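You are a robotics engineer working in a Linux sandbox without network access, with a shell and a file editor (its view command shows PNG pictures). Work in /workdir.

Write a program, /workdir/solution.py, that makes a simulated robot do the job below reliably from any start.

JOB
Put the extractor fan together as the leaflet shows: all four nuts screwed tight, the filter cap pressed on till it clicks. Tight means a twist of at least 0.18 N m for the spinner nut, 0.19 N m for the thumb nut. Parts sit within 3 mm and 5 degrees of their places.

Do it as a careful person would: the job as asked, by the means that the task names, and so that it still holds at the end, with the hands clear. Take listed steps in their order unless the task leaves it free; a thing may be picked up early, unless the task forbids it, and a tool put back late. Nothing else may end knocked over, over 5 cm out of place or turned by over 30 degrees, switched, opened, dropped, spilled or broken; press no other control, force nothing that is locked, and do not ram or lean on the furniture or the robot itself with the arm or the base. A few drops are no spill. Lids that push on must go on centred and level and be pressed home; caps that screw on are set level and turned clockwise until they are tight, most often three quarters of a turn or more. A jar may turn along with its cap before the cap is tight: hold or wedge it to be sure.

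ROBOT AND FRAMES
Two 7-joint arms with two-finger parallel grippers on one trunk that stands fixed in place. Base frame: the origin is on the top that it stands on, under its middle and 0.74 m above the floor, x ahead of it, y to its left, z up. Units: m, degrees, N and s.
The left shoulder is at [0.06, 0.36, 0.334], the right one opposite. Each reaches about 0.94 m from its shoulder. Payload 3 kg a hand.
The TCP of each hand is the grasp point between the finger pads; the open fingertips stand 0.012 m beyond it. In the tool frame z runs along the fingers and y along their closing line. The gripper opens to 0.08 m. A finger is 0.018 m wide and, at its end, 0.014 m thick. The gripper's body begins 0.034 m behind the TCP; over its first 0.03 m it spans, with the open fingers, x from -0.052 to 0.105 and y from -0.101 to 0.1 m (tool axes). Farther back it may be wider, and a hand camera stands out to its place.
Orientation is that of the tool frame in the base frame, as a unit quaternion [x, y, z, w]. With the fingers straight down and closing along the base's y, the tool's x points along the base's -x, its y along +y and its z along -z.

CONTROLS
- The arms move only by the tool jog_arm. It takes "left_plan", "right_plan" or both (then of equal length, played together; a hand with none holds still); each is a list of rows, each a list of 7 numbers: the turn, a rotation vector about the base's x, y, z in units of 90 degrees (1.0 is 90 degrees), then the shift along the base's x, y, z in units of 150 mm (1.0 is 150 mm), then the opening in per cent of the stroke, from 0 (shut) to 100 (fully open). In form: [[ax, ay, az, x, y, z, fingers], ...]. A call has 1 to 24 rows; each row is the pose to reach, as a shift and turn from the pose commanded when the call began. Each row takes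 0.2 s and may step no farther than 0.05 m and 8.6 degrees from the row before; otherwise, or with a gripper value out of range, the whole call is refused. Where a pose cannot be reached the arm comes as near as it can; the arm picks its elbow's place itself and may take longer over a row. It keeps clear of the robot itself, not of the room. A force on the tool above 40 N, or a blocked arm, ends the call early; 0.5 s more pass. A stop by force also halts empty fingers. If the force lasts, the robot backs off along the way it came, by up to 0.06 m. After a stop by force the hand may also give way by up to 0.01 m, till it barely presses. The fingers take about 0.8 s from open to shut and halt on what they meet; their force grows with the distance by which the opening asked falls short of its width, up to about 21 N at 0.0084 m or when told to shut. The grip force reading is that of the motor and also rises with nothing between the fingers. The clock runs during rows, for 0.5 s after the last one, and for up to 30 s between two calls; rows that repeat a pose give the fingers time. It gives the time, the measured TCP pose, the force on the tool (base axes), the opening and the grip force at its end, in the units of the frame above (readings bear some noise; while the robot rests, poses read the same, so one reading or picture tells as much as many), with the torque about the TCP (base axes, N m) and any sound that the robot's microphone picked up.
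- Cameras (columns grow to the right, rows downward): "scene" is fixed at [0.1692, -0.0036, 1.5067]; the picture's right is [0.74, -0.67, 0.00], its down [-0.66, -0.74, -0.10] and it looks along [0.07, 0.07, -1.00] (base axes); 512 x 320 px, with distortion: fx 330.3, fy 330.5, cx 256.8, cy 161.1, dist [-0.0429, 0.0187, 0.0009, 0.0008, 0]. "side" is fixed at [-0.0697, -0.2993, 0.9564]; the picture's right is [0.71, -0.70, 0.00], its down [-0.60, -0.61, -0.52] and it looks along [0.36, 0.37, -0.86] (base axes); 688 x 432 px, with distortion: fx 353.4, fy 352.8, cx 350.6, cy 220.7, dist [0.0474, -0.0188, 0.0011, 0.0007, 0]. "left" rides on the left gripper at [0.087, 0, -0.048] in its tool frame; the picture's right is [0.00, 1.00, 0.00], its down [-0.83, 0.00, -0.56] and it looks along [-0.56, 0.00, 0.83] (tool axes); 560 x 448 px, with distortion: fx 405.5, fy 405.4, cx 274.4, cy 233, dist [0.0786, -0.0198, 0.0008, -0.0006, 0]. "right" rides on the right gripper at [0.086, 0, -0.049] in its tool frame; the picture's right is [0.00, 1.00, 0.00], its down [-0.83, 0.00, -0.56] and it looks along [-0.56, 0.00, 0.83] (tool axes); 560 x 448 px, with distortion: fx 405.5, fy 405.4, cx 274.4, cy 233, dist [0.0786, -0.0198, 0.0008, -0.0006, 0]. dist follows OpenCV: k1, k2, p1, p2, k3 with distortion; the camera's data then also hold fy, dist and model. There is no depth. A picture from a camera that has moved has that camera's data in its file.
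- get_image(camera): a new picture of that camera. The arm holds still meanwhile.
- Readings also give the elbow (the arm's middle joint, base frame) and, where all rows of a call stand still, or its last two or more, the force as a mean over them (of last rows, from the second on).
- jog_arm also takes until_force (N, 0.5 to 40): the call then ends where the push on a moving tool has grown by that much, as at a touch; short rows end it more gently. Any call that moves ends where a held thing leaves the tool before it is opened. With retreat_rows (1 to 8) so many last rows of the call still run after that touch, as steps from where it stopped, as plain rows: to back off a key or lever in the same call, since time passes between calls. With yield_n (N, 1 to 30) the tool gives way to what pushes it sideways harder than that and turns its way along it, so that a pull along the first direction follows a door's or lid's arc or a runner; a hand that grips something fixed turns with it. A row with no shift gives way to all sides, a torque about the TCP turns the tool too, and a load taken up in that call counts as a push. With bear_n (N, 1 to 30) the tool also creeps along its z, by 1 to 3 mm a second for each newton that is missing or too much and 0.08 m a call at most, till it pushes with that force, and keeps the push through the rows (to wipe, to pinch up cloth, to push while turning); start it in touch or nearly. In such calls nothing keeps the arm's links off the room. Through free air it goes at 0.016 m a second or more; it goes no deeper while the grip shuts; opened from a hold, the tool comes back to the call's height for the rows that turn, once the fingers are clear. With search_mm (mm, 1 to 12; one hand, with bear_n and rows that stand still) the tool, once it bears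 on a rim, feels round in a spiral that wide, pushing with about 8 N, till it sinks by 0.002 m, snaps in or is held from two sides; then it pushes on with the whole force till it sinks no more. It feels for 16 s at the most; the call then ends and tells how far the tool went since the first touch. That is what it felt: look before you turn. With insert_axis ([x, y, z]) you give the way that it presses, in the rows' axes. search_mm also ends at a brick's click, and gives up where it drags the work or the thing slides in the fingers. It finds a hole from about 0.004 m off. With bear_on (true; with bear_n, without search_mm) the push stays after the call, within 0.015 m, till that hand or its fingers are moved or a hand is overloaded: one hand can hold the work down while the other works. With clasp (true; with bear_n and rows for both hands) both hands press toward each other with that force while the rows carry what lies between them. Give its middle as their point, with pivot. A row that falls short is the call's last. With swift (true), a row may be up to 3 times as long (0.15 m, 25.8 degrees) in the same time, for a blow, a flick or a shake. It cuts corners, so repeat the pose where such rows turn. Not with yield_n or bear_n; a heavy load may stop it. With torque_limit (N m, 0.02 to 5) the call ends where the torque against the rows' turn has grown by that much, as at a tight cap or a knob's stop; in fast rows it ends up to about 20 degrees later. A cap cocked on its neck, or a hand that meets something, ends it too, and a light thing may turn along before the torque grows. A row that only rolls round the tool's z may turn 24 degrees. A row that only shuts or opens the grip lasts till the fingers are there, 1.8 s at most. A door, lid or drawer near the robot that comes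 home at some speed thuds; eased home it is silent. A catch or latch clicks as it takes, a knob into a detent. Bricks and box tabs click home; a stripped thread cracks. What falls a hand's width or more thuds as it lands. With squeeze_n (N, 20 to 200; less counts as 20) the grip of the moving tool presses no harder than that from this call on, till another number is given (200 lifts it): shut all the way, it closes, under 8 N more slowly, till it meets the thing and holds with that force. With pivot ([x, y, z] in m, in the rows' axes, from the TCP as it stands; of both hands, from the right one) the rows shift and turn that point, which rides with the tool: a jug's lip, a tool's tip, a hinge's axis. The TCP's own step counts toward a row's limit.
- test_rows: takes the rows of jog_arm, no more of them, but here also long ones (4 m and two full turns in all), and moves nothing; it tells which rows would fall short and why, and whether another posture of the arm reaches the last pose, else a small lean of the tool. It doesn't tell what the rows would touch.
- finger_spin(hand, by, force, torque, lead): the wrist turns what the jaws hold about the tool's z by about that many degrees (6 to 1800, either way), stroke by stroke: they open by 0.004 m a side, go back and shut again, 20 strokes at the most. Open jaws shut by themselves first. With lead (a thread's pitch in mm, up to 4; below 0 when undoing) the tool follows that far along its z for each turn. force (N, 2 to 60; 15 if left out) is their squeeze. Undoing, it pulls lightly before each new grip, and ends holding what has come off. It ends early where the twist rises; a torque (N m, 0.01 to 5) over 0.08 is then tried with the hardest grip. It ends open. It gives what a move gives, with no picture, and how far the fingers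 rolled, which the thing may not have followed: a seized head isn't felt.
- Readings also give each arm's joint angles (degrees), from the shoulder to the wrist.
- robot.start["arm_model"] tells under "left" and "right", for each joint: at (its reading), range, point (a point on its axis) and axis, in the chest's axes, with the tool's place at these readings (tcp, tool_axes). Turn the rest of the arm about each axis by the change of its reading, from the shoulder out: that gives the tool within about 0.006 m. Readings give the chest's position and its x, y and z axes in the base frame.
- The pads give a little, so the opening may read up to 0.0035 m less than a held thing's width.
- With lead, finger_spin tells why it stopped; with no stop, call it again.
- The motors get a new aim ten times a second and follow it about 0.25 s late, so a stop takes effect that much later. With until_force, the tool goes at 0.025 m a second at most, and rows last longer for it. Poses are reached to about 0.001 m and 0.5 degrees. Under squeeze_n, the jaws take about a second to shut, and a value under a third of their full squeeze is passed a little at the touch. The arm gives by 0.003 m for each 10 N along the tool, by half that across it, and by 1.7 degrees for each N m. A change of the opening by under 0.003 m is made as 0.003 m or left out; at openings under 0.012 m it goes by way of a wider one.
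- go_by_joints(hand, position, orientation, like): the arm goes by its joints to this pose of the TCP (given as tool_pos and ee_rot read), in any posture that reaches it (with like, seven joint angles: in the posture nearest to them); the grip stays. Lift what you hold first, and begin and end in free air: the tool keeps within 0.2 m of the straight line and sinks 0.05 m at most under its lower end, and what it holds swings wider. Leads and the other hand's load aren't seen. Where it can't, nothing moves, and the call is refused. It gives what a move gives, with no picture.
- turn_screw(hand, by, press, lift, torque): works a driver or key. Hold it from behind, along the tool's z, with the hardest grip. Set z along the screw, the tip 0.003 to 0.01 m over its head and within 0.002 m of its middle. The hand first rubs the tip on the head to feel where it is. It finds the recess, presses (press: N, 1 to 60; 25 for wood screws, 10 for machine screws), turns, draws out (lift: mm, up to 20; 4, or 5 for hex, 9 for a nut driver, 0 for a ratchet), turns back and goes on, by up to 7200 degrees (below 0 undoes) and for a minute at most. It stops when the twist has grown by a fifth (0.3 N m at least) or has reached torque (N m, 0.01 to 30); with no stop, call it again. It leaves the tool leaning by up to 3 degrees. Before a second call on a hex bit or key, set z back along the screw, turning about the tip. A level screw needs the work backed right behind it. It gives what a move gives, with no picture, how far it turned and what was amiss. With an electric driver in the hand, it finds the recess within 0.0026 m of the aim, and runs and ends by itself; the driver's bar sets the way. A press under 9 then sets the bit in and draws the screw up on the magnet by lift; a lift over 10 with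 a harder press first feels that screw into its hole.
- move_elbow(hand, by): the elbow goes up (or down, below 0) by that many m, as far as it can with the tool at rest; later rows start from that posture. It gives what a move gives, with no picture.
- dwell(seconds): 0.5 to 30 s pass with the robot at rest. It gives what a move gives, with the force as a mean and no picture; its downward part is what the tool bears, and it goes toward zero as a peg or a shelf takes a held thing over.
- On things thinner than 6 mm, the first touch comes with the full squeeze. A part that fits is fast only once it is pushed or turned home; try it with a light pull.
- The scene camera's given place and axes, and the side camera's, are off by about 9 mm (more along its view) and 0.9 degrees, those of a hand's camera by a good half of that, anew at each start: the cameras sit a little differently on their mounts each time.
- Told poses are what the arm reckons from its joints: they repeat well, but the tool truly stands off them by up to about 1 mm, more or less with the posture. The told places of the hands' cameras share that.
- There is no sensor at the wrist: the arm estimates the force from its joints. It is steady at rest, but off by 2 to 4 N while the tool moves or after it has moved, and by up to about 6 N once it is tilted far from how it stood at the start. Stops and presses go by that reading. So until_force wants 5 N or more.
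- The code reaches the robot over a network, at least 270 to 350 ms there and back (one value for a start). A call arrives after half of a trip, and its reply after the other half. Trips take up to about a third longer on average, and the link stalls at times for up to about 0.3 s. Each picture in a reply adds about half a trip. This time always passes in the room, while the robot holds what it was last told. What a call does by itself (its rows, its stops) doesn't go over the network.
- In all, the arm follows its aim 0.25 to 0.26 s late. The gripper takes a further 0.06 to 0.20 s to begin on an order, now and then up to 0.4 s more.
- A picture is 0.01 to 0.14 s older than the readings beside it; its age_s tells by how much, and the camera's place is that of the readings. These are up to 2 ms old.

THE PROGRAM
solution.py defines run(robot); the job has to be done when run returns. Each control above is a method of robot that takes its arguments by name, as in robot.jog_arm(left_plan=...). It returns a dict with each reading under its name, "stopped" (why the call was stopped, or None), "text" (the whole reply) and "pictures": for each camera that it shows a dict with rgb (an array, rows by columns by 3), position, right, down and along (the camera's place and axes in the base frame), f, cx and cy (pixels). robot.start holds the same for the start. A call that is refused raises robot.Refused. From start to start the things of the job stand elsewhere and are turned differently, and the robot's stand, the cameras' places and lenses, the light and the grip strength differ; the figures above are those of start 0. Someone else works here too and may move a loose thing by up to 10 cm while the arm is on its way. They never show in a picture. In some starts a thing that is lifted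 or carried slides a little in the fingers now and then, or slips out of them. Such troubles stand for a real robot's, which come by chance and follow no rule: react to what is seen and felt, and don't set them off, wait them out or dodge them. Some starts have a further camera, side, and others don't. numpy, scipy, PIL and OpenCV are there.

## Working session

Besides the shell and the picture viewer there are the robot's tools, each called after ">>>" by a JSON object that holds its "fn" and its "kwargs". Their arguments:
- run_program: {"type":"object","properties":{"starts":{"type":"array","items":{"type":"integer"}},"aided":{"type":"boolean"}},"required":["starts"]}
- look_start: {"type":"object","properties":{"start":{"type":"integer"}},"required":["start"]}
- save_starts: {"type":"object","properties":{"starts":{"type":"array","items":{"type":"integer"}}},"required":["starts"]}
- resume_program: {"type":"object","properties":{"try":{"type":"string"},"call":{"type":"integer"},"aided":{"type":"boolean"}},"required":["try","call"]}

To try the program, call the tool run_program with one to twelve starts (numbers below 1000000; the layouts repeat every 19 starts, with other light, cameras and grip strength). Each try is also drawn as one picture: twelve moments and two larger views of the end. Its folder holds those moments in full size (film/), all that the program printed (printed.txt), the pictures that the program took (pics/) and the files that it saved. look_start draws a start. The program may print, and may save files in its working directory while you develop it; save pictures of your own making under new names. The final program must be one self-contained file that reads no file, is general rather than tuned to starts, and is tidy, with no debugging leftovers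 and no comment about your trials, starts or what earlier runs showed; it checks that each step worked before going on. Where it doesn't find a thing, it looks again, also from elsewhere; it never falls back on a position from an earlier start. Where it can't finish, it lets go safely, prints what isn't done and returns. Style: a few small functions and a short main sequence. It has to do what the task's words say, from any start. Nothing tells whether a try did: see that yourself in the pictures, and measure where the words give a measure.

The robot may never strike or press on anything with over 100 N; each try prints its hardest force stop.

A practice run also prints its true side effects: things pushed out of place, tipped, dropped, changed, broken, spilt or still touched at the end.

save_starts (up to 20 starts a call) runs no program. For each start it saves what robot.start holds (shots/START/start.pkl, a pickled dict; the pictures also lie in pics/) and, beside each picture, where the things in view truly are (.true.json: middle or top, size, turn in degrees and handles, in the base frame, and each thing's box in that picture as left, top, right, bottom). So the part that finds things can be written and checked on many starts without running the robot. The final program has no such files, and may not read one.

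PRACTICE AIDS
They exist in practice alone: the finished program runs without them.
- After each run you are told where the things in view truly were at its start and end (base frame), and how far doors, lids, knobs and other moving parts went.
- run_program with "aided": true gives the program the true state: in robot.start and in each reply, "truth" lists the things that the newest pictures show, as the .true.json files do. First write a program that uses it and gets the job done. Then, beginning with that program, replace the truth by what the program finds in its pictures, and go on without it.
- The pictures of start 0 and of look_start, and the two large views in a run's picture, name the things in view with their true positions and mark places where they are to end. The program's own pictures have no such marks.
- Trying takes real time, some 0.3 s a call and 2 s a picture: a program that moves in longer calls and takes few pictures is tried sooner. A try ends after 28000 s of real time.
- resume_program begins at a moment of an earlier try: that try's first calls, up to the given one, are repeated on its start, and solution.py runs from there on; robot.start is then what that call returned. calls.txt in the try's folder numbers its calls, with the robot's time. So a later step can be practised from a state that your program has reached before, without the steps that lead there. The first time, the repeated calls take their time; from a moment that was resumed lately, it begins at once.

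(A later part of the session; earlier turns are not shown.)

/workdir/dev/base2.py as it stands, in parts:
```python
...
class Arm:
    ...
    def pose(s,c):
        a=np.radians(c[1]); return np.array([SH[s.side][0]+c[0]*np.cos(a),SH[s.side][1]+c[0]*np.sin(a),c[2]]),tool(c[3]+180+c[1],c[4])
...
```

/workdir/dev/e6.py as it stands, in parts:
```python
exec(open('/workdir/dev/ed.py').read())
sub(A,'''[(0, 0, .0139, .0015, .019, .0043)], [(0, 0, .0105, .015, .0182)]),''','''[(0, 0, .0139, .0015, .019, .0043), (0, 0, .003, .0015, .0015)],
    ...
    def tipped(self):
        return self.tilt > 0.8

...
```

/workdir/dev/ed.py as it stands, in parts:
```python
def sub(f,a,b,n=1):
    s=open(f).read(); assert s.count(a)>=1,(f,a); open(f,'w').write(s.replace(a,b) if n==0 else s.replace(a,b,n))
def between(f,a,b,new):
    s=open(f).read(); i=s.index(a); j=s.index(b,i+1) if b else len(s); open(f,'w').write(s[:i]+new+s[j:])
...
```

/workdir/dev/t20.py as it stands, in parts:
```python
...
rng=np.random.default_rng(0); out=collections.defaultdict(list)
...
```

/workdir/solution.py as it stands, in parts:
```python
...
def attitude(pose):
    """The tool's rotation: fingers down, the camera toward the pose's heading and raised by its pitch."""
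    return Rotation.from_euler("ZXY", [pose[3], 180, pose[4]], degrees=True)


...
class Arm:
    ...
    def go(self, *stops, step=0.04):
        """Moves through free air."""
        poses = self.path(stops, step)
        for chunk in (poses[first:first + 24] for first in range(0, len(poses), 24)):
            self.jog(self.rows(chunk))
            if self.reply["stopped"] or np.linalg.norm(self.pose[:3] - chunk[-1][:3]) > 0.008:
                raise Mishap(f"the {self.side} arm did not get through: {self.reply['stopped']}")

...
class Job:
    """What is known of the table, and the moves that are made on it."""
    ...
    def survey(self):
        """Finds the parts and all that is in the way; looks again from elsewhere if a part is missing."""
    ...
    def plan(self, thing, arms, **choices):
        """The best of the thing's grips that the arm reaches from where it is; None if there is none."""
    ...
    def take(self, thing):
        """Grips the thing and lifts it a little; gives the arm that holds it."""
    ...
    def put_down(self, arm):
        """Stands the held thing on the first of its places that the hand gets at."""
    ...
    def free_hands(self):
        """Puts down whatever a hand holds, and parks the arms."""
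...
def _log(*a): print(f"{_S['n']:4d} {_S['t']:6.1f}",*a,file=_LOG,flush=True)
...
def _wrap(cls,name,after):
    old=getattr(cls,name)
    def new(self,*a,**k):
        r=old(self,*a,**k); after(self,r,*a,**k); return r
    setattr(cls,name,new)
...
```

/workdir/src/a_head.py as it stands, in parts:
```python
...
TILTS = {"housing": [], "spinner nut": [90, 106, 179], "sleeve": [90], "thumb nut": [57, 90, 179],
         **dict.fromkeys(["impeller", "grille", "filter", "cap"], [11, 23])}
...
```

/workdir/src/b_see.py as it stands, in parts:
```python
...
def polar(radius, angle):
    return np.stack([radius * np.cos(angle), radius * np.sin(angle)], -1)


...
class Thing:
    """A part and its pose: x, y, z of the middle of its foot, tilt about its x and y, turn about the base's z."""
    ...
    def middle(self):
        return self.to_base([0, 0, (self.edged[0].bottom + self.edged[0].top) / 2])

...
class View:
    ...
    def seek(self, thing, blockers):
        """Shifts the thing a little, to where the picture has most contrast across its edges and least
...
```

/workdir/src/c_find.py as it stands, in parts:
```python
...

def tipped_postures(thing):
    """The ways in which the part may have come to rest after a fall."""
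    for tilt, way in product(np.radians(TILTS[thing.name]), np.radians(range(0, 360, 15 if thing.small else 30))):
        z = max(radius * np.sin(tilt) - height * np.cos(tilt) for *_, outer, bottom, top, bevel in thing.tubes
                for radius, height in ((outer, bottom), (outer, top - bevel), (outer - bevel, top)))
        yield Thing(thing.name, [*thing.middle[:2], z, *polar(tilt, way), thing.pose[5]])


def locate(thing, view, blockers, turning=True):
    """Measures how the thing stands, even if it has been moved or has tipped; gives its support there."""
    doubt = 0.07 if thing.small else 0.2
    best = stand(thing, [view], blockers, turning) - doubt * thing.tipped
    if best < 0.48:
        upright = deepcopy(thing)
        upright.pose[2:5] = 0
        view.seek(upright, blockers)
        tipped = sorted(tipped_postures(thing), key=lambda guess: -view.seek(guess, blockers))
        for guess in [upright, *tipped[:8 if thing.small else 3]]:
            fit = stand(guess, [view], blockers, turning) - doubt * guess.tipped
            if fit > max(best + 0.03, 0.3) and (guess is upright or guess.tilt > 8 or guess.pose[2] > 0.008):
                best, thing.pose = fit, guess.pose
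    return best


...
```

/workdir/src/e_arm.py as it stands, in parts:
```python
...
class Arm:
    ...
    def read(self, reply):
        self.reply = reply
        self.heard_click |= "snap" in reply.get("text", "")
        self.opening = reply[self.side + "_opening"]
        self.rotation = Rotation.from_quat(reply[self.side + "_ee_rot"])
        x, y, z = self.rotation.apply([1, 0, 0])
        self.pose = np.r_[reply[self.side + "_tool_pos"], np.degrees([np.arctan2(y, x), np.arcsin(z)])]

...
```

```bash
cd /workdir; cat src/f_job.py
```

```text
# ---------------------------------------------------------------- the job

# Where each arm looks at the table from, as (distance, bearing, height, roll, pitch); it waits at the last.
LOOKOUTS = {"left": [(.48, 15, .42, 0, 25), (.50, -22, .42, 0, 25), (.38, -35, .45, 0, 34), (.38, 20, .45, 65, 15),
                     (.34, 22, .48, 0, 34)],
            "right": [(.42, 55, .45, 0, 34), (.52, 42, .42, 0, 25), (.48, 15, .42, 0, 25), (.36, -5, .48, 0, 34)]}


class Job:
    """What is known of the table, and the moves that are made on it."""

    def __init__(self, robot):
        self.robot = robot
        self.arms = [Arm(robot, side) for side in LOOKOUTS]
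        self.wanted = [name for name, kind in KINDS.items() for _ in range(kind.count) if name != "housing"]
        self.loose, self.fan, self.room, self.bare, self.bench = [], None, None, None, None

    def things(self, but=None):
        """All parts that stand on the table."""
        away = [but] + [arm.held for arm in self.arms]
        return [thing for thing in [self.fan, *self.loose] if thing not in away]

    def next_seat(self):
        return self.fan.seat_for(self.wanted[0], self.wanted.count(self.wanted[0]))

    # ---- looking

    def look_round(self, aside=0):
        """Pictures of the whole table from both hands, from their lookouts or from beside them."""
        views = []
        for arm in self.arms:
            arm.asked, own = 0.08, []
            for lookout in LOOKOUTS[arm.side]:
                arm.go(arm.at(*np.add(lookout, aside)))
                own.append(arm.look())
            arm.camera.wood = np.median([np.percentile(view.tint[:320], 35) for view in own])
            views += own
        return views

    def calibrate_cameras(self, views):
        """Turns each hand round over some small parts to learn how its camera sits."""
        marks = identify(views, [name for name in self.wanted if "nut" in name or name in ("impeller", "sleeve")])
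        in_sight = sum(np.exp(-((distance_to(mark.xy) - 0.06) / 0.04) ** 2) for mark in marks)
        shared = np.all([arm.zone(0.34, 0.60) for arm in self.arms], axis=0) & (TABLE[..., 0] < 0.43)
        spot = TABLE.reshape(-1, 2)[np.argmax(in_sight * shared + shared)]
        for arm in self.arms:
            radius, azimuth, *_ = arm.bearings(np.r_[spot, 0, 0, 0])
            own = [view for view in views if view.camera is arm.camera]
            arm.go(arm.at(radius, azimuth, 0.25, arm.mid_roll - 135, 0))
            for roll in range(-135, 136, 54):
                arm.go(arm.at(radius, azimuth, 0.135, arm.mid_roll + roll, 0))
                arm.straighten()
                own.append(arm.look())
            self.park(arm)
            calibrate(arm.camera, own, marks)

    def find_parts(self, views):
        """Finds the fan and the parts that are still to go on it; tells whether all are there."""
        for housing in identify(views, ["housing"]):
            self.fan = self.fan or housing
            self.fan.pose[:2] = housing.xy
        if self.fan:
            stand(self.fan, views)
            self.loose = identify(views, self.wanted, [self.fan])
        if self.bare is not None:
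            self.loose = with_fallen(self.loose, self.wanted, lumps(views, self.bare), self.fan)
        return len(self.loose) == len(self.wanted)

    def survey(self):
        """Finds the parts and all that is in the way; looks again from elsewhere if a part is missing."""
        views = self.look_round()
        if not self.room:
            self.calibrate_cameras(views)
        complete = self.find_parts(views)
        if not complete:
            views += self.look_round(aside=(0.03, -8, -0.04, 0, 0))
            complete = self.find_parts(views)
        need(self.fan, "the housing is not in sight")
        self.room = Room(views, self.things())
        if complete and self.bare is None:
            self.bare = self.room.fixed == 0

    def inspect(self, arm):
        """How far above its seat the hand's camera shows the next part on its pin; None if it is not there."""
        view, seat, whole = arm.look(), self.next_seat(), deepcopy(self.fan)
        whole.take_in(seat)
        locate(whole, view, [], seat.at_studs)
        self.fan.pose = whole.pose
        return rise_of(self.next_seat(), self.fan, view)

    # ---- moving

    def park(self, arm):
        waiting = arm.at(*LOOKOUTS[arm.side][-1])
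        if np.linalg.norm(arm.pose[:3] - waiting[:3]) > 0.02:
            radius, azimuth, z, roll, pitch = arm.bearings(arm.pose)
            above = arm.at(np.clip(radius, 0.34, 0.65), azimuth, max(z, 0.30), roll, min(pitch, 25))
            by_the_wall = self.room and above[1] > self.room.wall - 0.2
            try:
                arm.go(above, arm.swung(above, 20 if by_the_wall else 0), waiting)
            except Mishap:
                arm.go_by_joints(waiting)
            arm.straighten()

    def make_way(self, arm):
        for other in self.arms:
            if other is not arm:
                self.park(other)

    def routes(self, arm, goal, step):
        """Ways to the goal, the best first: the shortest or, with a load, those that lead over bare wood."""
        ways = [[arm.swung(arm.pose, swing), arm.swung(goal, swing)] for swing in (0, 20, 40)]
        toll = np.ones(TABLE.shape[:2])
        if arm.held:
            _, azimuth, *rest = (arm.bearings(arm.pose) + arm.bearings(goal)) / 2
            turns = [arm.at(radius, azimuth + swing, *rest)
                     for radius, swing in product((.36, .44, .52, .60), (-30, -15, 0, 15, 30))]
            ways += [[turn] for turn in turns if turn[0] > 0.2]
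            toll += 6 * (self.room.space(self.things()) < arm.held.radius + 0.008)
        routes = [np.array(arm.path([*way, goal], step, turn=4)) for way in ways]
        return sorted(routes, key=lambda route: toll[cells_of(route[1:])] @ np.hypot(*np.diff(route[:, :2].T)))

    def travel(self, arm, goal):
        """Moves the hand to the goal, clear of the wall and over all that is in the way, but no higher than that."""
        self.make_way(arm)
        heights, step = self.room.heights(self.things(), 0.008), 0.012 if arm.held else 0.02
        for route in self.routes(arm, goal, step):
            route[1:-1, 2] = min(arm.pose[2], goal[2])
            points = np.array([arm.outline(pose) for pose in route])
            if points[..., 1].max() < self.room.wall - 0.005:
                least = route[:, 2] + np.maximum(0.025 - headroom(points, heights).min(1), 0)
                least[1:-1] = ndimage.maximum_filter1d(least[1:-1], 5)
                ahead = step * np.arange(len(route))
                route[:, 2] = (least - np.abs(ahead[:, None] - ahead)).max(1)
                return arm.go(route[0], *route[::2], route[-1], goal, step=2.1 * step)
        raise Mishap("the wall is in the way")

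    def grips(self, thing, arms, among, pitches=(0, 15, 25, 35, 45), headings=range(0, 360, 10)):
        """The arms and poses, the best first, in which a hand stands at the thing's grip and clear of all else."""
        maps = [self.room.heights(among, margin, thing) for margin in (0.006, 0.016, 0.03)]
        if thing.tipped:
            pitches, headings = (PITCH_RANGE[0], *pitches), thing.lean + np.arange(4) * 90
        hand, options = hand_points(opening_for(thing)), []
        for arm, pitch, heading in product(arms, pitches, headings):
            pose = thing.grip_pose(heading, pitch)
            roll, points = arm.bearings(pose)[3], pose[:3] + attitude(pose).apply(hand)
            wrist = arm.bearings(pose - [*attitude(pose).apply([0, 0, 0.207]), 0, 0])[0]
            near = [np.mean(headroom(points, heights) < 0.0015) for heights in maps]
            if (near[0] == 0 and points[:, 1].max() < self.room.wall - 0.015 and 0.315 - pitch / 1500 < wrist < 0.79
                    and abs(roll - arm.mid_roll) < 130):
                level = np.clip(thing.righting(heading, pitch), *PITCH_RANGE)
                strain = (abs(level) / 15 + 3 * (abs(level) > 1) - abs(level - pitch) / 3 + abs(roll - arm.mid_roll) / 300
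                          + 8 * max(abs(wrist - 0.53) - 0.17, 0) + 0.2 * (arm.pose[2] > 0.4))
                awkward = [abs(roll) > 55 and (pitch > 0 or bool(arm.held and arm.held.tipped)),
                           np.linalg.norm(pose[:2] - arm.base * [1, -1]) < 0.25]
                options.append((10 * sum(near) + strain + 10 * sum(awkward), arm, pose))
        return [option[1:] for option in sorted(options, key=lambda option: option[0])]

    def plan(self, thing, arms, **choices):
        """The best of the thing's grips that the arm reaches from where it is; None if there is none."""
        options = self.grips(thing, arms, self.things(), **choices)
        for arm, pose in options[:4] + options[4::3]:
            self.make_way(arm)
            if arm.reaches([raised(pose, 0.1), pose]):
                return arm, pose
        return None

    def out_of_the_way(self, part, others=(), **choices):
        """Whether the part, where it stands, leaves room for the fan and can be taken from beside it."""
        gap = np.linalg.norm(part.xy - self.bench.xy) - self.bench.radius
        return gap > max(part.radius + 0.015, 0.06) and self.grips(part, self.arms, [self.bench, *others], **choices)

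    # ---- handling loose parts

    def approach(self, thing):
        """Brings an open hand just over the thing and measures its place; follows it if it has been moved."""
        for _ in range(4):
            arm, pose = need(self.plan(thing, self.arms), f"no hand gets at the {thing.name}")
            arm.asked, axis = opening_for(thing), thing.axis
            self.travel(arm, raised(pose, 0.10))
            for lower in (0.04, 0.02):
                need(locate(thing, arm.look(), self.things(but=thing)) > 0.13, f"the {thing.name} is not where it was")
                planned, pose = pose, thing.grip_pose(*pose[3:])
                if np.linalg.norm(pose - planned) > 0.008 or abs(thing.axis @ axis) < 0.99:
                    break
                arm.go(raised(pose, lower))
            else:
                return arm, pose
        raise Mishap(f"the {thing.name} does not keep its place")

    def take(self, thing):
        """Grips the thing and lifts it a little; gives the arm that holds it."""
        arm, pose = self.approach(thing)
        arm.lower(pose)
        need(arm.pose[2] < pose[2] + 0.003, f"the fingers met something above the {thing.name}")
        arm.close_on(thing)
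        arm.hold(thing)
        arm.go(raised(pose, 0.025), step=0.01)
        return arm

    def put_down(self, arm):
        """Stands the held thing on the first of its places that the hand gets at."""
        for there in chain([Thing("housing", self.bench.xy)] * (arm.held is self.fan), self.free_places(arm)):
            if way := self.plan(there, [arm], pitches=[arm.level]):
                pose = arm.aim(there, way[1])
                pose[2] = max(pose[2], 0.016)
                self.travel(arm, raised(pose, 0.025))
                arm.lower(raised(pose, -0.002))
                if arm.pose[2] < pose[2] + 0.02:
                    arm.held.pose = arm.carried(arm.pose).pose * [1, 1, 0, 0, 0, 1]
                    return arm.let_go(arm.held)
        raise Mishap(f"there is no room to put the {arm.held.name} down")

    def free_places(self, arm):
        """The held part at places where an upright hand can take it again, the best first."""
        space = self.room.space([self.bench, *self.things()]) - arm.held.radius
        good = (space > 0.015) & arm.zone(0.34 - arm.level / 300, 0.56 if arm.held.tipped else 0.72 - arm.level / 300)
        good &= np.any([one.zone(0.34, 0.72) & ~other.zone(0, 0.26) for one, other in permutations(self.arms)], axis=0)
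        cost = distance_to(arm.pose[:2]) - 5 * np.minimum(space, 0.07) - 4 * np.minimum(self.room.space([]), 0.13)
        spots = TABLE[good][np.argsort(cost[good])][::200][:20]
        places = (Thing(arm.held.name, spot) for spot in spots)
        return (place for place in places if self.out_of_the_way(place, self.things(), pitches=[0]))

    def set_up(self, _again):
        """Clears a place that both hands reach all round, and stands the housing there."""
        good = np.all([arm.zone(0.43, 0.66) for arm in self.arms], axis=0)
        good &= (self.room.space([]) > 0.13) & (self.room.heights([], 0.2) < 0.115)
        need(good.any(), "there is no room to work in")
        near = [distance_to(part.xy) < self.fan.radius + max(part.radius + 0.02, 0.065) for part in self.loose]
        cost = np.sum(near, axis=0) - ndimage.distance_transform_edt(good) / 100
        self.bench = Thing("housing", TABLE[good][np.argmin(cost[good])])
        self.bench.bulk.append(Tube(0, 0, 0, self.bench.radius + 0.005, 0, KINDS["cap"].pin))
        for part in self.loose:
            if not self.out_of_the_way(part):
                self.put_down(self.take(part))
        if np.linalg.norm(self.fan.xy - self.bench.xy) > 0.01:
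            self.put_down(self.take(self.fan))
        need(np.linalg.norm(self.fan.xy - self.bench.xy) < 0.02, "the housing did not get to its place")

    # ---- putting parts on the fan

    def fetch(self, name):
        """Takes a loose part of that name in an upright hand, and gives that arm."""
        parts = sorted(self.loose, key=lambda part: np.linalg.norm(part.xy - self.fan.xy))
        part = next((part for part in parts if part.name == name and self.plan(part, self.arms)), None)
        for _ in range(5):
            arm = self.take(need(part, f"no {name} is in sight and in reach"))
            if arm.level == 0 and not part.tipped:
                return arm
            self.put_down(arm)
        raise Mishap(f"no upright hand gets at the {name}")

    def over_seat(self, arm):
        """Brings the hand over the next seat and measures the fan from there; gives the hand's pose."""
        for _ in range(4):
            seat = self.next_seat()
            keyed = seat.keyed and arm.held
            headings = np.degrees(seat.pose[5]) - arm.twist + [0, 120, 240] if keyed else range(0, 360, 10)
            _, pose = need(self.plan(seat, [arm], pitches=[0], headings=headings), "the hand does not get at the fan")
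            self.travel(arm, raised(pose, seat.slide + 0.035))
            blockers = [arm.carried(arm.pose)] if arm.held else []
            need(locate(self.fan, arm.look(), blockers, seat.at_studs) > 0.2, "the fan is not where it was")
            if np.linalg.norm(self.next_seat().xy - pose[:2]) < 0.008:
                return pose
        raise Mishap("the fan does not keep its place")

    def slip_on(self, arm):
        """Lowers the held part over its pin till it rests, feeling for the pin if it stands on the tip."""
        pose, seat = self.over_seat(arm), self.next_seat()
        pose, rise = arm.aim(seat, pose), THREAD * ("nut" in seat.name)
        arm.go(raised(pose, seat.slide + 0.008))
        allowed = 0.0025
        for _ in range(3):
            need(arm.lower(raised(pose, rise - 0.006)), f"the {seat.name} found nothing to rest on")
            if arm.pose[2] < pose[2] + rise + allowed:
                self.loose.remove(arm.held)
                return arm.let_go(seat)
            arm.bear(7, search_mm=4)
            pose[:2], allowed = arm.pose[:2], min((seat.slide - rise) * 0.6, 0.008)
        raise Mishap(f"the {seat.name} does not go on")

    def screw(self, arm):
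        """Turns the nut down till the torque is reached, setting the hand on it afresh for each spell of turning."""
        for _ in range(5):
            seat = self.next_seat()
            radius, azimuth, *_ = arm.bearings(np.r_[seat.xy, 0, 0, 0])
            pose = arm.at(radius, azimuth, seat.pose[2] + 0.019, arm.mid_roll, 0)
            arm.asked = opening_for(seat)
            arm.go(raised(pose, 0.04), raised(pose, 0.04), raised(pose, 0.018))
            arm.lower(pose)
            arm.close_on(seat)
            tight = arm.spin()
            arm.let_go(seat)
            rise = self.inspect(arm)
            if tight or rise is None:
                return rise
        raise Mishap(f"the {seat.name} does not get tight")

    def press(self, arm):
        """Presses on the middle of the cap with the shut fingers."""
        seat = self.next_seat()
        pose = np.r_[seat.xy, seat.pose[2] + 0.022, arm.pose[3], 0]
        arm.grip(0)
        arm.go(raised(pose, 0.025))
        arm.lower(pose)
        arm.bear(28)
        arm.jog(arm.rows([raised(arm.pose, 0.025)]))
        arm.let_go(seat)
        need(any(one.heard_click for one in self.arms), "the cap does not click")
        return self.inspect(arm)

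    def fit(self, again):
        """Puts the next part in its place on the fan and makes it fast. An earlier attempt may have got part way."""
        name, rise = self.wanted[0], None
        if again:
            arm = min(self.arms, key=lambda one: abs(np.linalg.norm(one.base - self.next_seat().xy) - 0.5))
            self.over_seat(arm)
            rise = self.inspect(arm)
        if rise is None:
            arm = self.fetch(name)
            self.slip_on(arm)
            rise = self.inspect(arm)
        if rise is not None and "nut" in name:
            rise = self.screw(arm)
        if rise is not None and name == "cap":
            rise = self.press(arm)
        need(rise is not None and rise < 0.0035, f"the {name} is not seen in its place")
        self.fan.take_in(self.next_seat())
        self.wanted.pop(0)

    def free_hands(self):
        """Puts down whatever a hand holds, and parks the arms."""
        for arm in self.arms:
            if arm.held:
                arm.go(raised(arm.pose, 0.05))
                self.put_down(arm)
        for arm in self.arms:
            self.park(arm)


def attempt(job, step):
    """Does the step; after a mishap it frees the hands, looks at the table afresh and tries again."""
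    for count in range(8):
        try:
            if count or not job.room:
                job.free_hands()
                job.survey()
            return step(count > 0)
        except (Mishap, job.robot.Refused) as trouble:
            print("Mishap:", trouble)
    raise Mishap("too many mishaps in one step")


def run(robot):
    job = Job(robot)
    try:
        attempt(job, job.set_up)
        while job.wanted:
            attempt(job, job.fit)
        print("The fan is put together.")
    except Mishap:
        print("Giving up. Not done:", ", ".join(job.wanted))
    with suppress(Mishap, robot.Refused):
        job.free_hands()
```

```bash
cd /workdir; cat dev/t36.py; echo ------; cat dev/t38.py; echo ------; cat dev/t34.py; echo -----; cat dev/build.sh; echo ----; cat dev/lay.hook; echo ----; cat dev/off.py; echo; echo ---; cat dev/log.py
```

```text
exec(open('/workdir/dev/off.py').read())
import time
for s,ns in ((65,(181,183)),(78,(138,140,169,171)),(81,(190,192)),(75,(202,208,223,225))):
    V=logged(f'runs/026_start{s}')
    for n in ns:
        v=V[n]; t=[t for t in v.e['truth'] if t['name']=='spinner nut'][0]
        th=Thing('spinner nut',np.add(t['centre'][:2],[.002,-.002])); up=stand(deepcopy(th),[v]); t0=time.time(); r=locate(th,v,[])
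        print(s,n,t['tilt'],'->',round(th.tilt),round(th.lean),f'up {up:.2f} fit {r:.2f}',((th.to_base([0,0,.0095])-t['centre'])*1000).round(1),round(time.time()-t0,1))
------
exec(open('/workdir/dev/off.py').read())
for s,n,name in (('026_start78',138,'spinner nut'),('026_start65',181,'spinner nut'),('026_start75',202,'spinner nut'),('025_start67',587,'thumb nut')):
    v=logged('runs/'+s)[n]; t=max([t for t in v.e['truth'] if t['name']==name],key=lambda t:t['tilt'])
    th=Thing(name,np.add(t['centre'][:2],[.002,-.002])); R=[]
    for g in tipped_postures(th):
        c=v.seek(g,[]); e=np.linalg.norm(g.middle[:2]-t['centre'][:2]); f=stand(g,[v]); R.append((round(float(c),2),round(g.tilt),round(g.lean),round(float(f),2),round(e*1000)))
    R.sort(reverse=True); print(R[:9]); print('   best',[(i,r) for i,r in sorted(enumerate(R),key=lambda x:-x[1][3])[:4]])
------
exec(open('/workdir/dev/off.py').read())
import re
rows=[]
for s in sys.argv[1:]:
    V=logged(f'runs/{s}'); L=open(f'runs/{s}/log.txt').read()
    for n,name in re.findall(r'^ *(\d+) +[\d.]+ LOC ([a-z ]+) \[',L,re.M):
        if 'nut' not in name: continue
        v=V[int(n)]; loose=[Thing(a,p) for a,p in v.e['loose']]
        th=min((t for t in loose if t.name==name),key=lambda t:np.linalg.norm(t.xy-v.tcp[:2]))
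        T=min([t for t in v.e['truth'] if NAME.get(t['name'])==name],key=lambda t:np.linalg.norm(th.xy-t['centre'][:2]))
        if np.linalg.norm(th.xy-T['centre'][:2])>0.01: continue
        up=stand(th,[v]); G=sorted(tipped_postures(th),key=lambda g:-v.seek(g,[]))[:8]; S=[stand(g,[v]) for g in G]
        rows.append((name[:2],round(float(max(S)-up),2),round(float(up),2),round(np.degrees(np.arccos(G[np.argmax(S)].axis[2]))),s[-2:],n))
for k in ('th','sp'):
    r=sorted([x for x in rows if x[0]==k],key=lambda x:-x[1]); print(len(r),r[:8])
-----
#!/bin/bash
cd /workdir; cat src/*.py > solution.py; [ "$1" = final ] || cat dev/log.py >> solution.py; python3 -c "import ast;ast.parse(open('solution.py').read())"; wc -l solution.py
----


# ======== practice only: lays small parts on their sides first, to exercise the recovery
def _lay(s,r,again):
    if getattr(s,'laid',0): return
    s.laid=1; rng=np.random.default_rng(int(s.robot.start['pictures']['left']['rgb'].sum())%1000)
    names=['spinner nut','sleeve','sleeve'] if rng.random()<0.35 else ['thumb nut']*3+['sleeve']
    parts=list(s.loose); plan=s.plan
    for n in names:
        part=next(p for p in parts if p.name==n); parts.remove(part)
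        try:
            s.plan=lambda t,arms,**k: plan(t,arms,**({'pitches':[-20]}|k))
            arm=s.take(part); del s.plan
            arm.level=50; part.pose[3:5]=0
            arm.offset=attitude([0,0,0,0,50]).inv().apply([0,0,-0.014])
            s.put_down(arm); _log('INDUCED lay',n)
        except Mishap: s.__dict__.pop('plan',0); s.free_hands()
    first=['spinner nut']+['sleeve']*3 if 'spinner nut' in names else ['sleeve']*3+['thumb nut']*3
    for n in first: s.wanted.remove(n)
    s.wanted[:0]=first; s.stop_at=11-len(first)
    s.free_hands(); s.survey()
_wrap(Job,'set_up',_lay)
_wrap(Job,'fit',lambda s,r,again: len(s.wanted)<=s.stop_at and s.wanted.clear())
Job.screw=lambda s,arm:0
----
import sys,json,glob,os,pickle
sys.path.insert(0,'/workdir/dev')
for f in sorted(glob.glob('/workdir/src/*.py')): exec(compile(open(f).read(),f,'exec'))
from mont import mont
from lay import things as _th
np.set_printoptions(precision=4,suppress=True,linewidth=170)
NAME={'fan housing':'housing','impeller':'impeller','rubber sleeve':'sleeve','fan grille':'grille','grease filter':'filter','spinner nut':'spinner nut','thumb nut':'thumb nut','filter cap':'cap'}
def true_things(start):
    os.chdir('/workdir'); out=[]
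    for t in _th(start%19):
        if t['name'] in NAME:
            n=NAME[t['name']]; c=np.array(t['centre'][:2]); a=np.radians(t['yaw']+90)
            if n=='grille': c=c-polar(0.0095,a)
            out.append(Thing(n,[*c,0,0,0,a]))
    return out
class Cam:
    def __init__(s):
        A=Rotation.from_matrix(np.array([[0,1,0],[-.829,0,-.559],[-.559,0,.829]]).T); s.tool=A.inv(); s.tcp=A.inv().apply([-0.087,0,0.048]); s.error=np.zeros(6); s.wood=-0.55
def load(f,cam,opening=0.08):
    j=json.load(open(f[:-4]+'.json')); j['rgb']=cv2.imread(f)[...,::-1].copy(); j['position']=np.array(j['position']); v=View(cam,j,opening); v.name=f; return v
def views_of(d,cams=None):
    cams=cams or {'left':Cam(),'right':Cam()}
    return [load(f,cams[f[:-4].split('_')[-1]]) for f in sorted(glob.glob(d+'/pics/*.png')) if '/000_' not in f and f[:-4].split('_')[-1] in cams],cams
def draw(v,things,s=1,blockers=(),crop=None):
    im=cv2.resize(np.ascontiguousarray(v.shot['rgb'][...,::-1]),None,fx=s,fy=s,interpolation=cv2.INTER_CUBIC)
    for t in things:
        l,n,o,w=v.match(t,1.5,blockers)
        if len(l):
            for u,k,oo in zip(v.project(t.to_base(l)),w,o): cv2.circle(im,tuple(int(q) for q in np.round(((u+.5)*s-.5)*16)),10 if s<3 else 20,(0,255,0) if k>.3 and abs(oo)<1 else (0,0,255),-1,cv2.LINE_AA,4)
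    if crop:
        t=things[0]; u=v.project(t.to_base([0,0,t.edged[0][5]*.7]))*s; h=crop*s//2
        im=cv2.getRectSubPix(im,(2*h,2*h),(float(round(u[0]))+.5,float(round(u[1]))+.5))
    return im
class logged:
    "views of a logged run by call number, loaded on demand"
    def __init__(s,d):
        F=[f for f in sorted(glob.glob(d+'/pics/*.png'),key=lambda f:int(os.path.basename(f).split('_')[0])) if '/000_' not in f]
        E=pickle.load(open(d+'/views.pkl','rb')); s.E={e['n']:(e,f) for e,f in zip(E,F[-len(E):])}; s.cams={}
        for e in E:
            c=Cam(); c.error,c.wood,c.tcp,c.tool=e['error'],e['wood'],e['tcp'],Rotation.from_quat(e['tool']); s.cams[e['side']]=c
    def keys(s): return list(s.E)
    def __getitem__(s,n):
        e,f=s.E[n]; v=load(f,s.cams[e['side']],e['opening']); v.e=e; return v
def true_fan(v):
    "the fan as the truth has it, with the parts that are seated; and the parts that are on it but not seated"
    T=v.e['truth']; h=[t for t in T if t['name']=='fan housing'][0]; a=np.radians(h['yaw']+90)
    fan=Thing('housing',[*h['centre'][:2],0,0,0,a]); on=[]
    for t in T:
        n=NAME.get(t['name'])
        if n and n!='housing':
            for k in range(KINDS[n].count):
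                s=fan.seat_for(n,k); dz=t['foot_top_z'][0]-s.pose[2]
                if np.linalg.norm(s.xy-t['centre'][:2])<(0.012 if n=='grille' else 0.005) and -0.002<dz<0.008: on.append((n,k,dz))
    return fan,on
def fan_of(v,skip=None):
    fan,on=true_fan(v)
    for n,k,dz in on:
        if (n,k)!=skip and dz<0.002: fan.take_in(fan.seat_for(n,k))
    return fan
def held_of(v): return [Thing(*v.e['held'])] if v.e['held'] else []

---


# ======== development logging
import json as _json, time as _time, traceback as _tb, pickle as _pk
np.set_printoptions(precision=4, suppress=True, linewidth=200)
_N={'fan housing':'housing','impeller':'impeller','rubber sleeve':'sleeve','fan grille':'grille','grease filter':'filter','spinner nut':'spinner nut','thumb nut':'thumb nut','filter cap':'cap'}
_S={'t':0,'truth':[],'n':0,'job':None}
_LOG=open('log.txt','w')
def _log(*a): print(f"{_S['n']:4d} {_S['t']:6.1f}",*a,file=_LOG,flush=True)
def _true(thing):
    c=[t for t in _S['truth'] if _N.get(t['name'])==thing.name]
    if not c: return ' (no truth)'
    t=min(c,key=lambda t:np.linalg.norm(np.array(t['centre'])-thing.pose[:3])); p=np.array(t['centre'],float); a=np.radians(t['yaw']+90)
    if thing.name=='grille': p[:2]-=polar(0.0095,a)
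    return f" err {((thing.xy-p[:2])*1000).round(1)} dz {(p[2]-t['size'][2]/2-thing.pose[2])*1000:.1f} tilt {t['tilt']}"+(f" yaw {(np.degrees(thing.pose[5]-a)+60)%120-60:.1f}" if thing.keyed else '')
class _Spy:
    def __init__(s,r): s.r=r; s.start=r.start; s.Refused=r.Refused
    def __getattr__(s,k):
        def f(**kw):
            _S['n']+=1
            rep=getattr(s.r,k)(**kw); _S['t']=rep.get('t',_S['t'])
            if k=='get_image': _S['truth']=rep.get('truth',[])
            elif k=='test_rows':
                if 'every row is in reach' not in rep['text']: _log('   test:',rep['text'][:200].replace('\n',' '))
            else:
                side=kw.get('hand') or ('left' if 'left_plan' in kw else 'right')
                ex=[l.split('; the commanded')[0][:120] for l in rep['text'].split('\n') if not l.startswith(('left','right','chest','t:','stops so','hardest','head pan'))]
                o={a:b for a,b in kw.items() if 'plan' not in a and a not in ('hand','position','orientation','like')}
                _log('  ' if ex or o else '  .',side[0],k[:4],o or '',np.array(rep[side+'_tool_pos']),'w',rep[side+'_opening'],'F',rep[side+'_ft_force'],'q',np.round(rep[side+'_joint angles']).astype(int),ex or '')
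            return rep
        return f
def _wrap(cls,name,after):
    old=getattr(cls,name)
    def new(self,*a,**k):
        r=old(self,*a,**k); after(self,r,*a,**k); return r
    setattr(cls,name,new)
_views=[]
def _look(s,v):
    v.n=_S['n']; _S['v']=v; j=_S['job']
    _views.append(dict(n=v.n,side=s.side,opening=s.opening,pose=s.pose,error=s.camera.error,wood=s.camera.wood,tcp=s.camera.tcp,tool=s.camera.tool.as_quat(),truth=_S['truth'],held=s.held and (s.held.name,s.carried(s.pose).pose),fan=j.fan and j.fan.pose.copy(),wanted=list(j.wanted),bench=j.bench and j.bench.xy,loose=[(t.name,t.pose.copy()) for t in j.loose]))
    _pk.dump(_views,open('views.pkl','wb'))
    if s.held: _log('HELD',s.held.name,_true(s.carried(s.pose)))
_wrap(Arm,'look',_look)
_wrap(Job,'__init__',lambda s,r,robot:_S.update(job=s))
_locate=locate
def locate(t,view,bl,turning=True):
    r=_locate(t,view,bl,turning); _log('LOC',t.name,t.pose if t.tipped else t.pose[[0,1,5]],f'sup {support(t,[view],bl):.2f} n {len(view.match(t,1.5,bl)[0])}',_true(t)); return r
_wrap(Job,'plan',lambda s,r,t,*a,**k:_log('PLAN',t.name,r and (r[0].side,r[0].bearings(r[1]).round(3))))
_wrap(Job,'survey',lambda s,r:_log('SURVEY',[(t.name,t.xy.round(3).tolist()) for t in s.things()],'wall',s.room.wall,[a.camera.error for a in s.arms]))
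_wrap(Job,'set_up',lambda s,r,again:_log('SETUP',s.bench.xy))
_wrap(Job,'fit',lambda s,r,again:_log('DONE',len(s.wanted),'left'))
_wrap(Job,'inspect',lambda s,r,arm:_log('INSPECT',s.wanted[0],r and round(r*1000,1),round(support(Thing(s.wanted[0],s.next_seat().pose+[0,0,r or 0,0,0,0]),[_S['v']],[s.fan]),2),_true(s.next_seat())))
_wrap(Mishap,'__init__',lambda s,r,*a:_log('MISHAP',*a))
_run=run
def run(robot):
    t0=_time.time()
    try: _run(_Spy(robot))
    except Exception:
        _log(_tb.format_exc()); print(_tb.format_exc()[-100:])
    _log('END real',round(_time.time()-t0),'cpu',round(_time.process_time()))
```

```bash
cd /workdir; cat > dev/e13.py <<'EOF'
exec(open('/workdir/dev/ed.py').read())
between(C,'def tipped_postures(thing):','def locate(','''def tipped_postures(thing, view, blockers):
    """The likeliest few of the ways in which the part may have come to rest after a fall."""
    for tilt in np.radians(TILTS[thing.name]):
        z = max(radius * np.sin(tilt) - height * np.cos(tilt) for *_, outer, bottom, top, bevel in thing.tubes
                for radius, height in ((outer, bottom), (outer, top - bevel), (outer - bevel, top)))
        ways = np.radians(range(0, 360, 15 if thing.small else 30))
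        guesses = [Thing(thing.name, [*thing.middle[:2], z, *polar(tilt, way), thing.pose[5]]) for way in ways]
        yield from sorted(guesses, key=lambda guess: -view.seek(guess, blockers))[:4 if thing.small else 2]


''')
sub(C,'''        tipped = sorted(tipped_postures(thing), key=lambda guess: -view.seek(guess, blockers))
        for guess in [upright, *tipped[:8 if thing.small else 3]]:''','''        for guess in [upright, *tipped_postures(thing, view, blockers)]:''')
EOF
cat dev/ed.py; python3 dev/e13.py; sed -n '/^def tipped_postures/,/^def rise_of/p' src/c_find.py; python3 dev/t36.py
```

```text
def sub(f,a,b,n=1):
    s=open(f).read(); assert s.count(a)>=1,(f,a); open(f,'w').write(s.replace(a,b) if n==0 else s.replace(a,b,n))
def between(f,a,b,new):
    s=open(f).read(); i=s.index(a); j=s.index(b,i+1) if b else len(s); open(f,'w').write(s[:i]+new+s[j:])
A,B,C,D,E,F=['/workdir/src/'+n for n in ('a_head.py','b_see.py','c_find.py','d_room.py','e_arm.py','f_job.py')]
def tipped_postures(thing, view, blockers):
    """The likeliest few of the ways in which the part may have come to rest after a fall."""
    for tilt in np.radians(TILTS[thing.name]):
        z = max(radius * np.sin(tilt) - height * np.cos(tilt) for *_, outer, bottom, top, bevel in thing.tubes
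                for radius, height in ((outer, bottom), (outer, top - bevel), (outer - bevel, top)))
        ways = np.radians(range(0, 360, 15 if thing.small else 30))
        guesses = [Thing(thing.name, [*thing.middle[:2], z, *polar(tilt, way), thing.pose[5]]) for way in ways]
        yield from sorted(guesses, key=lambda guess: -view.seek(guess, blockers))[:4 if thing.small else 2]


def locate(thing, view, blockers, turning=True):
    """Measures how the thing stands, even if it has been moved or has tipped; gives its support there."""
    doubt = 0.07 if thing.small else 0.2
    best = stand(thing, [view], blockers, turning) - doubt * thing.tipped
    if best < 0.48:
        upright = deepcopy(thing)
        upright.pose[2:5] = 0
        view.seek(upright, blockers)
        for guess in [upright, *tipped_postures(thing, view, blockers)]:
            fit = stand(guess, [view], blockers, turning) - doubt * guess.tipped
            if fit > max(best + 0.03, 0.3) and (guess is upright or guess.tilt > 8 or guess.pose[2] > 0.008):
                best, thing.pose = fit, guess.pose
    return best


def rise_of(seat, fan, view):
65 181 180 -> 0 -40 up 0.12 fit 0.12 [ 2.9 -2.8 -0.5] 0.8
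65 183 180 -> 0 -38 up 0.06 fit 0.06 [ 2.7 -3.2 -0.5] 0.9
78 138 106 -> 106 -68 up 0.09 fit 0.44 [-2.3  0.9  0.8] 0.7
78 140 106 -> 106 -69 up 0.06 fit 0.42 [-2.4  1.3  0.8] 0.9
78 169 106 -> 106 -66 up 0.26 fit 0.37 [-0.6  0.4  0.8] 0.8
78 171 106 -> 106 -68 up 0.14 fit 0.43 [-0.1 -0.1  0.8] 1.0
81 190 180 -> 179 121 up 0.47 fit 0.59 [-0.  -0.9 -0.3] 0.8
81 192 180 -> 179 92 up 0.34 fit 0.49 [-0.5 -2.1 -0.3] 0.9
75 202 90 -> 90 -50 up 0.09 fit 0.54 [-1.3  0.5 -0.1] 0.8
75 208 90 -> 90 -50 up 0.26 fit 0.51 [-0.6 -0.2 -0.1] 0.7
75 223 0 -> 0 142 up 0.45 fit 0.45 [ 0.4 -1.4 -0.5] 0.7
75 225 0 -> 0 54 up 0.50 fit 0.50 [ 0.5 -1.5 -0.5] 0.0
```

```bash
cd /workdir; sed -i 's/G=sorted(tipped_postures(th),key=lambda g:-v.seek(g,\[\]))\[:8\]/G=list(tipped_postures(th,v,[]))/' dev/t34.py; ls runs | tr '\n' ' ' | tail -c 900; echo; time python3 dev/t34.py $(cd runs; ls -d 025_start* 022_start* 2>/dev/null | head -24); cat dev/t20.py; cat dev/t20b.py
```

```text
016_start21 016_start22 016_start23 016_start24 016_start25 016_start26 016_start27 016_start28 017_start38 017_start40 017_start41 018_start40 019_start42 019_start43 019_start44 019_start45 019_start46 019_start47 019_start48 019_start49 020_start46 021_start46 021_start49 021_start50 021_start51 021_start52 021_start53 021_start54 021_start55 021_start56 021_start57 021_start59 021_start60 022_start61 022_start62 022_start63 022_start64 022_start65 022_start66 022_start67 022_start68 022_start69 022_start70 022_start71 022_start73 023_start61 023_start62 023_start65 023_start66 023_start69 023_start70 024_start61 024_start62 024_start65 024_start66 024_start69 024_start70 025_start65 025_start67 025_start68 025_start71 025_start72 025_start74 025_start75 025_start76 025_start78 025_start79 025_start80 025_start81 026_start65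 026_start67 026_start74 026_start75 026_start78 026_start81 
268 [('th', -0.03, 0.34, 90, '65', '99'), ('th', -0.03, 0.46, 90, '79', '323'), ('th', -0.08, 0.46, 57, '75', '479'), ('th', -0.1, 0.51, 90, '61', '344'), ('th', -0.1, 0.37, 90, '65', '59'), ('th', -0.1, 0.58, 57, '71', '338'), ('th', -0.11, 0.49, 90, '64', '343'), ('th', -0.11, 0.6, 57, '71', '72')]
59 [('sp', 0.07, 0.2, 179, '65', '123'), ('sp', 0.02, 0.35, 106, '71', '120'), ('sp', -0.0, 0.2, 106, '66', '127'), ('sp', -0.01, 0.37, 179, '65', '121'), ('sp', -0.01, 0.45, 179, '67', '87'), ('sp', -0.01, 0.35, 179, '72', '195'), ('sp', -0.01, 0.32, 179, '80', '161'), ('sp', -0.02, 0.34, 179, '65', '139')]
exec(open('/workdir/dev/off.py').read())
import time,re,collections
rng=np.random.default_rng(0); out=collections.defaultdict(list)
def scores(seat,fan,view,bl):
    guesses=[Thing(seat.name,seat.pose+[0,0,rise,0,0,0]) for rise in np.arange(0,seat.slide,0.003)]
    sc=[refine(g,[view],[.0002,.0002,.003,0,0,.003],[fan]+bl,reach=4) for g in guesses]
    g=guesses[int(np.argmax(sc))]
    own=agreement(g,[view],[fan]+bl,1.5)
    a=agreement(fan,[view],bl,1.5); b=agreement(fan,[view],bl+[g],1.5)
    hid=(a.sum()-b.sum())/max(len(a)-len(b),1)
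    return max(sc),hid,len(own),len(a)-len(b),g.pose[2]-seat.pose[2]
R=[]
for s in sys.argv[2:]:
    V=logged(f'runs/{s}'); L=open(f'runs/{s}/log.txt').read()
    ns=[int(n) for n in re.findall(r'^ *(\d+) +[\d.]+ LOC housing',L,re.M)]
    for n in ns:
        v=V[n]; name=v.e['wanted'][0]
        if v.e['bench'] is None or not any(t['name']=='fan housing' for t in v.e['truth']): continue
        true,on=true_fan(v)
        k=int(np.argmin([np.linalg.norm(true.seat_for(name,k).xy-v.tcp[:2]) for k in range(3)])) if KINDS[name].count==3 else 0
        if np.linalg.norm(true.seat_for(name,k).xy-v.tcp[:2])>0.02 or v.tcp[2]>0.22: continue
        if v.e['held'] and name in('impeller','grille','filter'): continue
        fan=fan_of(v,(name,k)); dz=[d for a,b,d in on if (a,b)==(name,k)]
        whole=deepcopy(fan); whole.pose+=[*rng.normal(0,.0005,2),0,0,0,0]
        bl=held_of(v)
        whole.take_in(whole.seat_for(name,k)); locate(whole,v,bl,fan.seat_for(name,k).at_studs); fan.pose=whole.pose
        R.append((s,n,name,dz[0] if dz else None,*scores(fan.seat_for(name,k),fan,v,bl)))
        nxt={'spinner nut':None,'thumb nut':'filter'}.get(name)
        if name=='thumb nut' and dz and len(v.e['wanted'])==3:
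            fan=fan_of(v); locate(fan,v,[]); R.append((s,n,'filter',None,*scores(fan.seat_for('filter',0),fan,v,[])))
        if name=='grille' and dz:
            fan=fan_of(v); locate(fan,v,[]); R.append((s,n,'filter',None,*scores(fan.seat_for('filter',0),fan,v,[])))
        if name=='spinner nut' and dz and dz[0]<.002:
            fan=fan_of(v); locate(fan,v,[]); R.append((s,n,'grille',None,*scores(fan.seat_for('grille',0),fan,v,[])))
pickle.dump(R,open(f'tmp/t20_{sys.argv[1]}.pkl','wb'))
import pickle,collections,glob
R=sum((pickle.load(open(f,'rb')) for f in glob.glob('/workdir/tmp/t20_*.pkl')),[])
out=collections.defaultdict(list)
for s,n,name,dz,sc,hid,a,b,r in R: out[name,dz is not None].append((sc,hid,b,(r-dz)*1000 if dz is not None else 0,s[-2:],n))
for k in sorted(out):
    L=sorted(out[k],reverse=not k[1])
    print(k,len(L),' '.join(f"{a:.2f}/{b:.2f}({c})" for a,b,c,*_ in L[:12]))
    if k[1]: print('    dz err',sorted(round(l[3],1) for l in L if abs(l[3])>1.2),'hid max',max(l[1] for l in L).round(2))
    else: print('    hid min',min(l[1] for l in L).round(2))
real	4m36.754s
user	4m36.478s
sys	0m0.188s
```

```bash
cd /workdir; cat > dev/lay.hook <<'EOF'


# ======== practice only: lays small parts on their sides first, to exercise the recovery
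def _lay(s,r,again):
    if getattr(s,'laid',0): return
    s.laid=1; rng=np.random.default_rng(int(s.robot.start['pictures']['left']['rgb'].sum())%1000)
    names=['spinner nut','sleeve'] if rng.random()<0.35 else ['thumb nut']*3
    parts=list(s.loose); plan=s.plan
    for n in names:
        part=next(p for p in parts if p.name==n); parts.remove(part)
        try:
            s.plan=lambda t,arms,**k: plan(t,arms,**({'pitches':[-20]}|k))
            arm=s.take(part); del s.plan
            arm.level=50; part.pose[3:5]=0
            arm.offset=attitude([0,0,0,0,50]).inv().apply([0,0,-0.014])
            if n=='thumb nut':
                def lower(pose,arm=arm):
                    p=pose.copy(); p[2]=0.034; p[4]=68+4*rng.random(); arm.go(p); arm.pose[2]-=0.01
                arm.lower=lower
            s.put_down(arm); _log('INDUCED lay',n)
        except Mishap: s.__dict__.pop('plan',0); [a.__dict__.pop('lower',0) for a in s.arms]; s.free_hands()
        [a.__dict__.pop('lower',0) for a in s.arms]
    first=['spinner nut']+['sleeve']*3 if 'spinner nut' in names else ['thumb nut']*3
    if 'thumb nut' in names: first=['sleeve']*3+first
    for n in first: s.wanted.remove(n)
    s.wanted[:0]=first; s.stop_at=11-len(first)
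    s.free_hands(); s.survey()
_wrap(Job,'set_up',_lay)
_wrap(Job,'fit',lambda s,r,again: len(s.wanted)<=s.stop_at and s.wanted.clear())
Job.screw=lambda s,arm:0
EOF
bash dev/build.sh; cat dev/lay.hook >> solution.py; rm -f tmp/t20_*.pkl
(nohup python3 dev/t20.py a $(cd runs; ls -d 025_start*) > tmp/t20a.out 2>&1 &) ; cat dev/sum.sh; cat dev/L.sh
```

```text
1158 solution.py
#!/bin/bash
# one line per run: time, parts done, mishaps
for d in /workdir/runs/$1_*; do echo "$(basename $d) done $(grep -c ' DONE' $d/log.txt) search $(grep -c search_mm $d/log.txt) $(grep END $d/log.txt | cut -c5-)"; grep MISHAP $d/log.txt | cut -c1-110 | sed 's/MISHAP//' | uniq -f2 | head -${2:-6}; grep -E '^[A-Za-z.<]*Error' $d/log.txt; done
#!/bin/bash
awk -v a=$2 -v b=$3 '$1>=a && $1<=b' /workdir/runs/$1/log.txt | sed 's/  */ /g; s/the force on the tool changed by as much as was asked/touch/; s/stopped in row//; s/jog_ //' | { [ "$5" = q ] && cat || sed 's/q \[[^]]*\]//'; } | cut -c1-${4:-200}; echo
```

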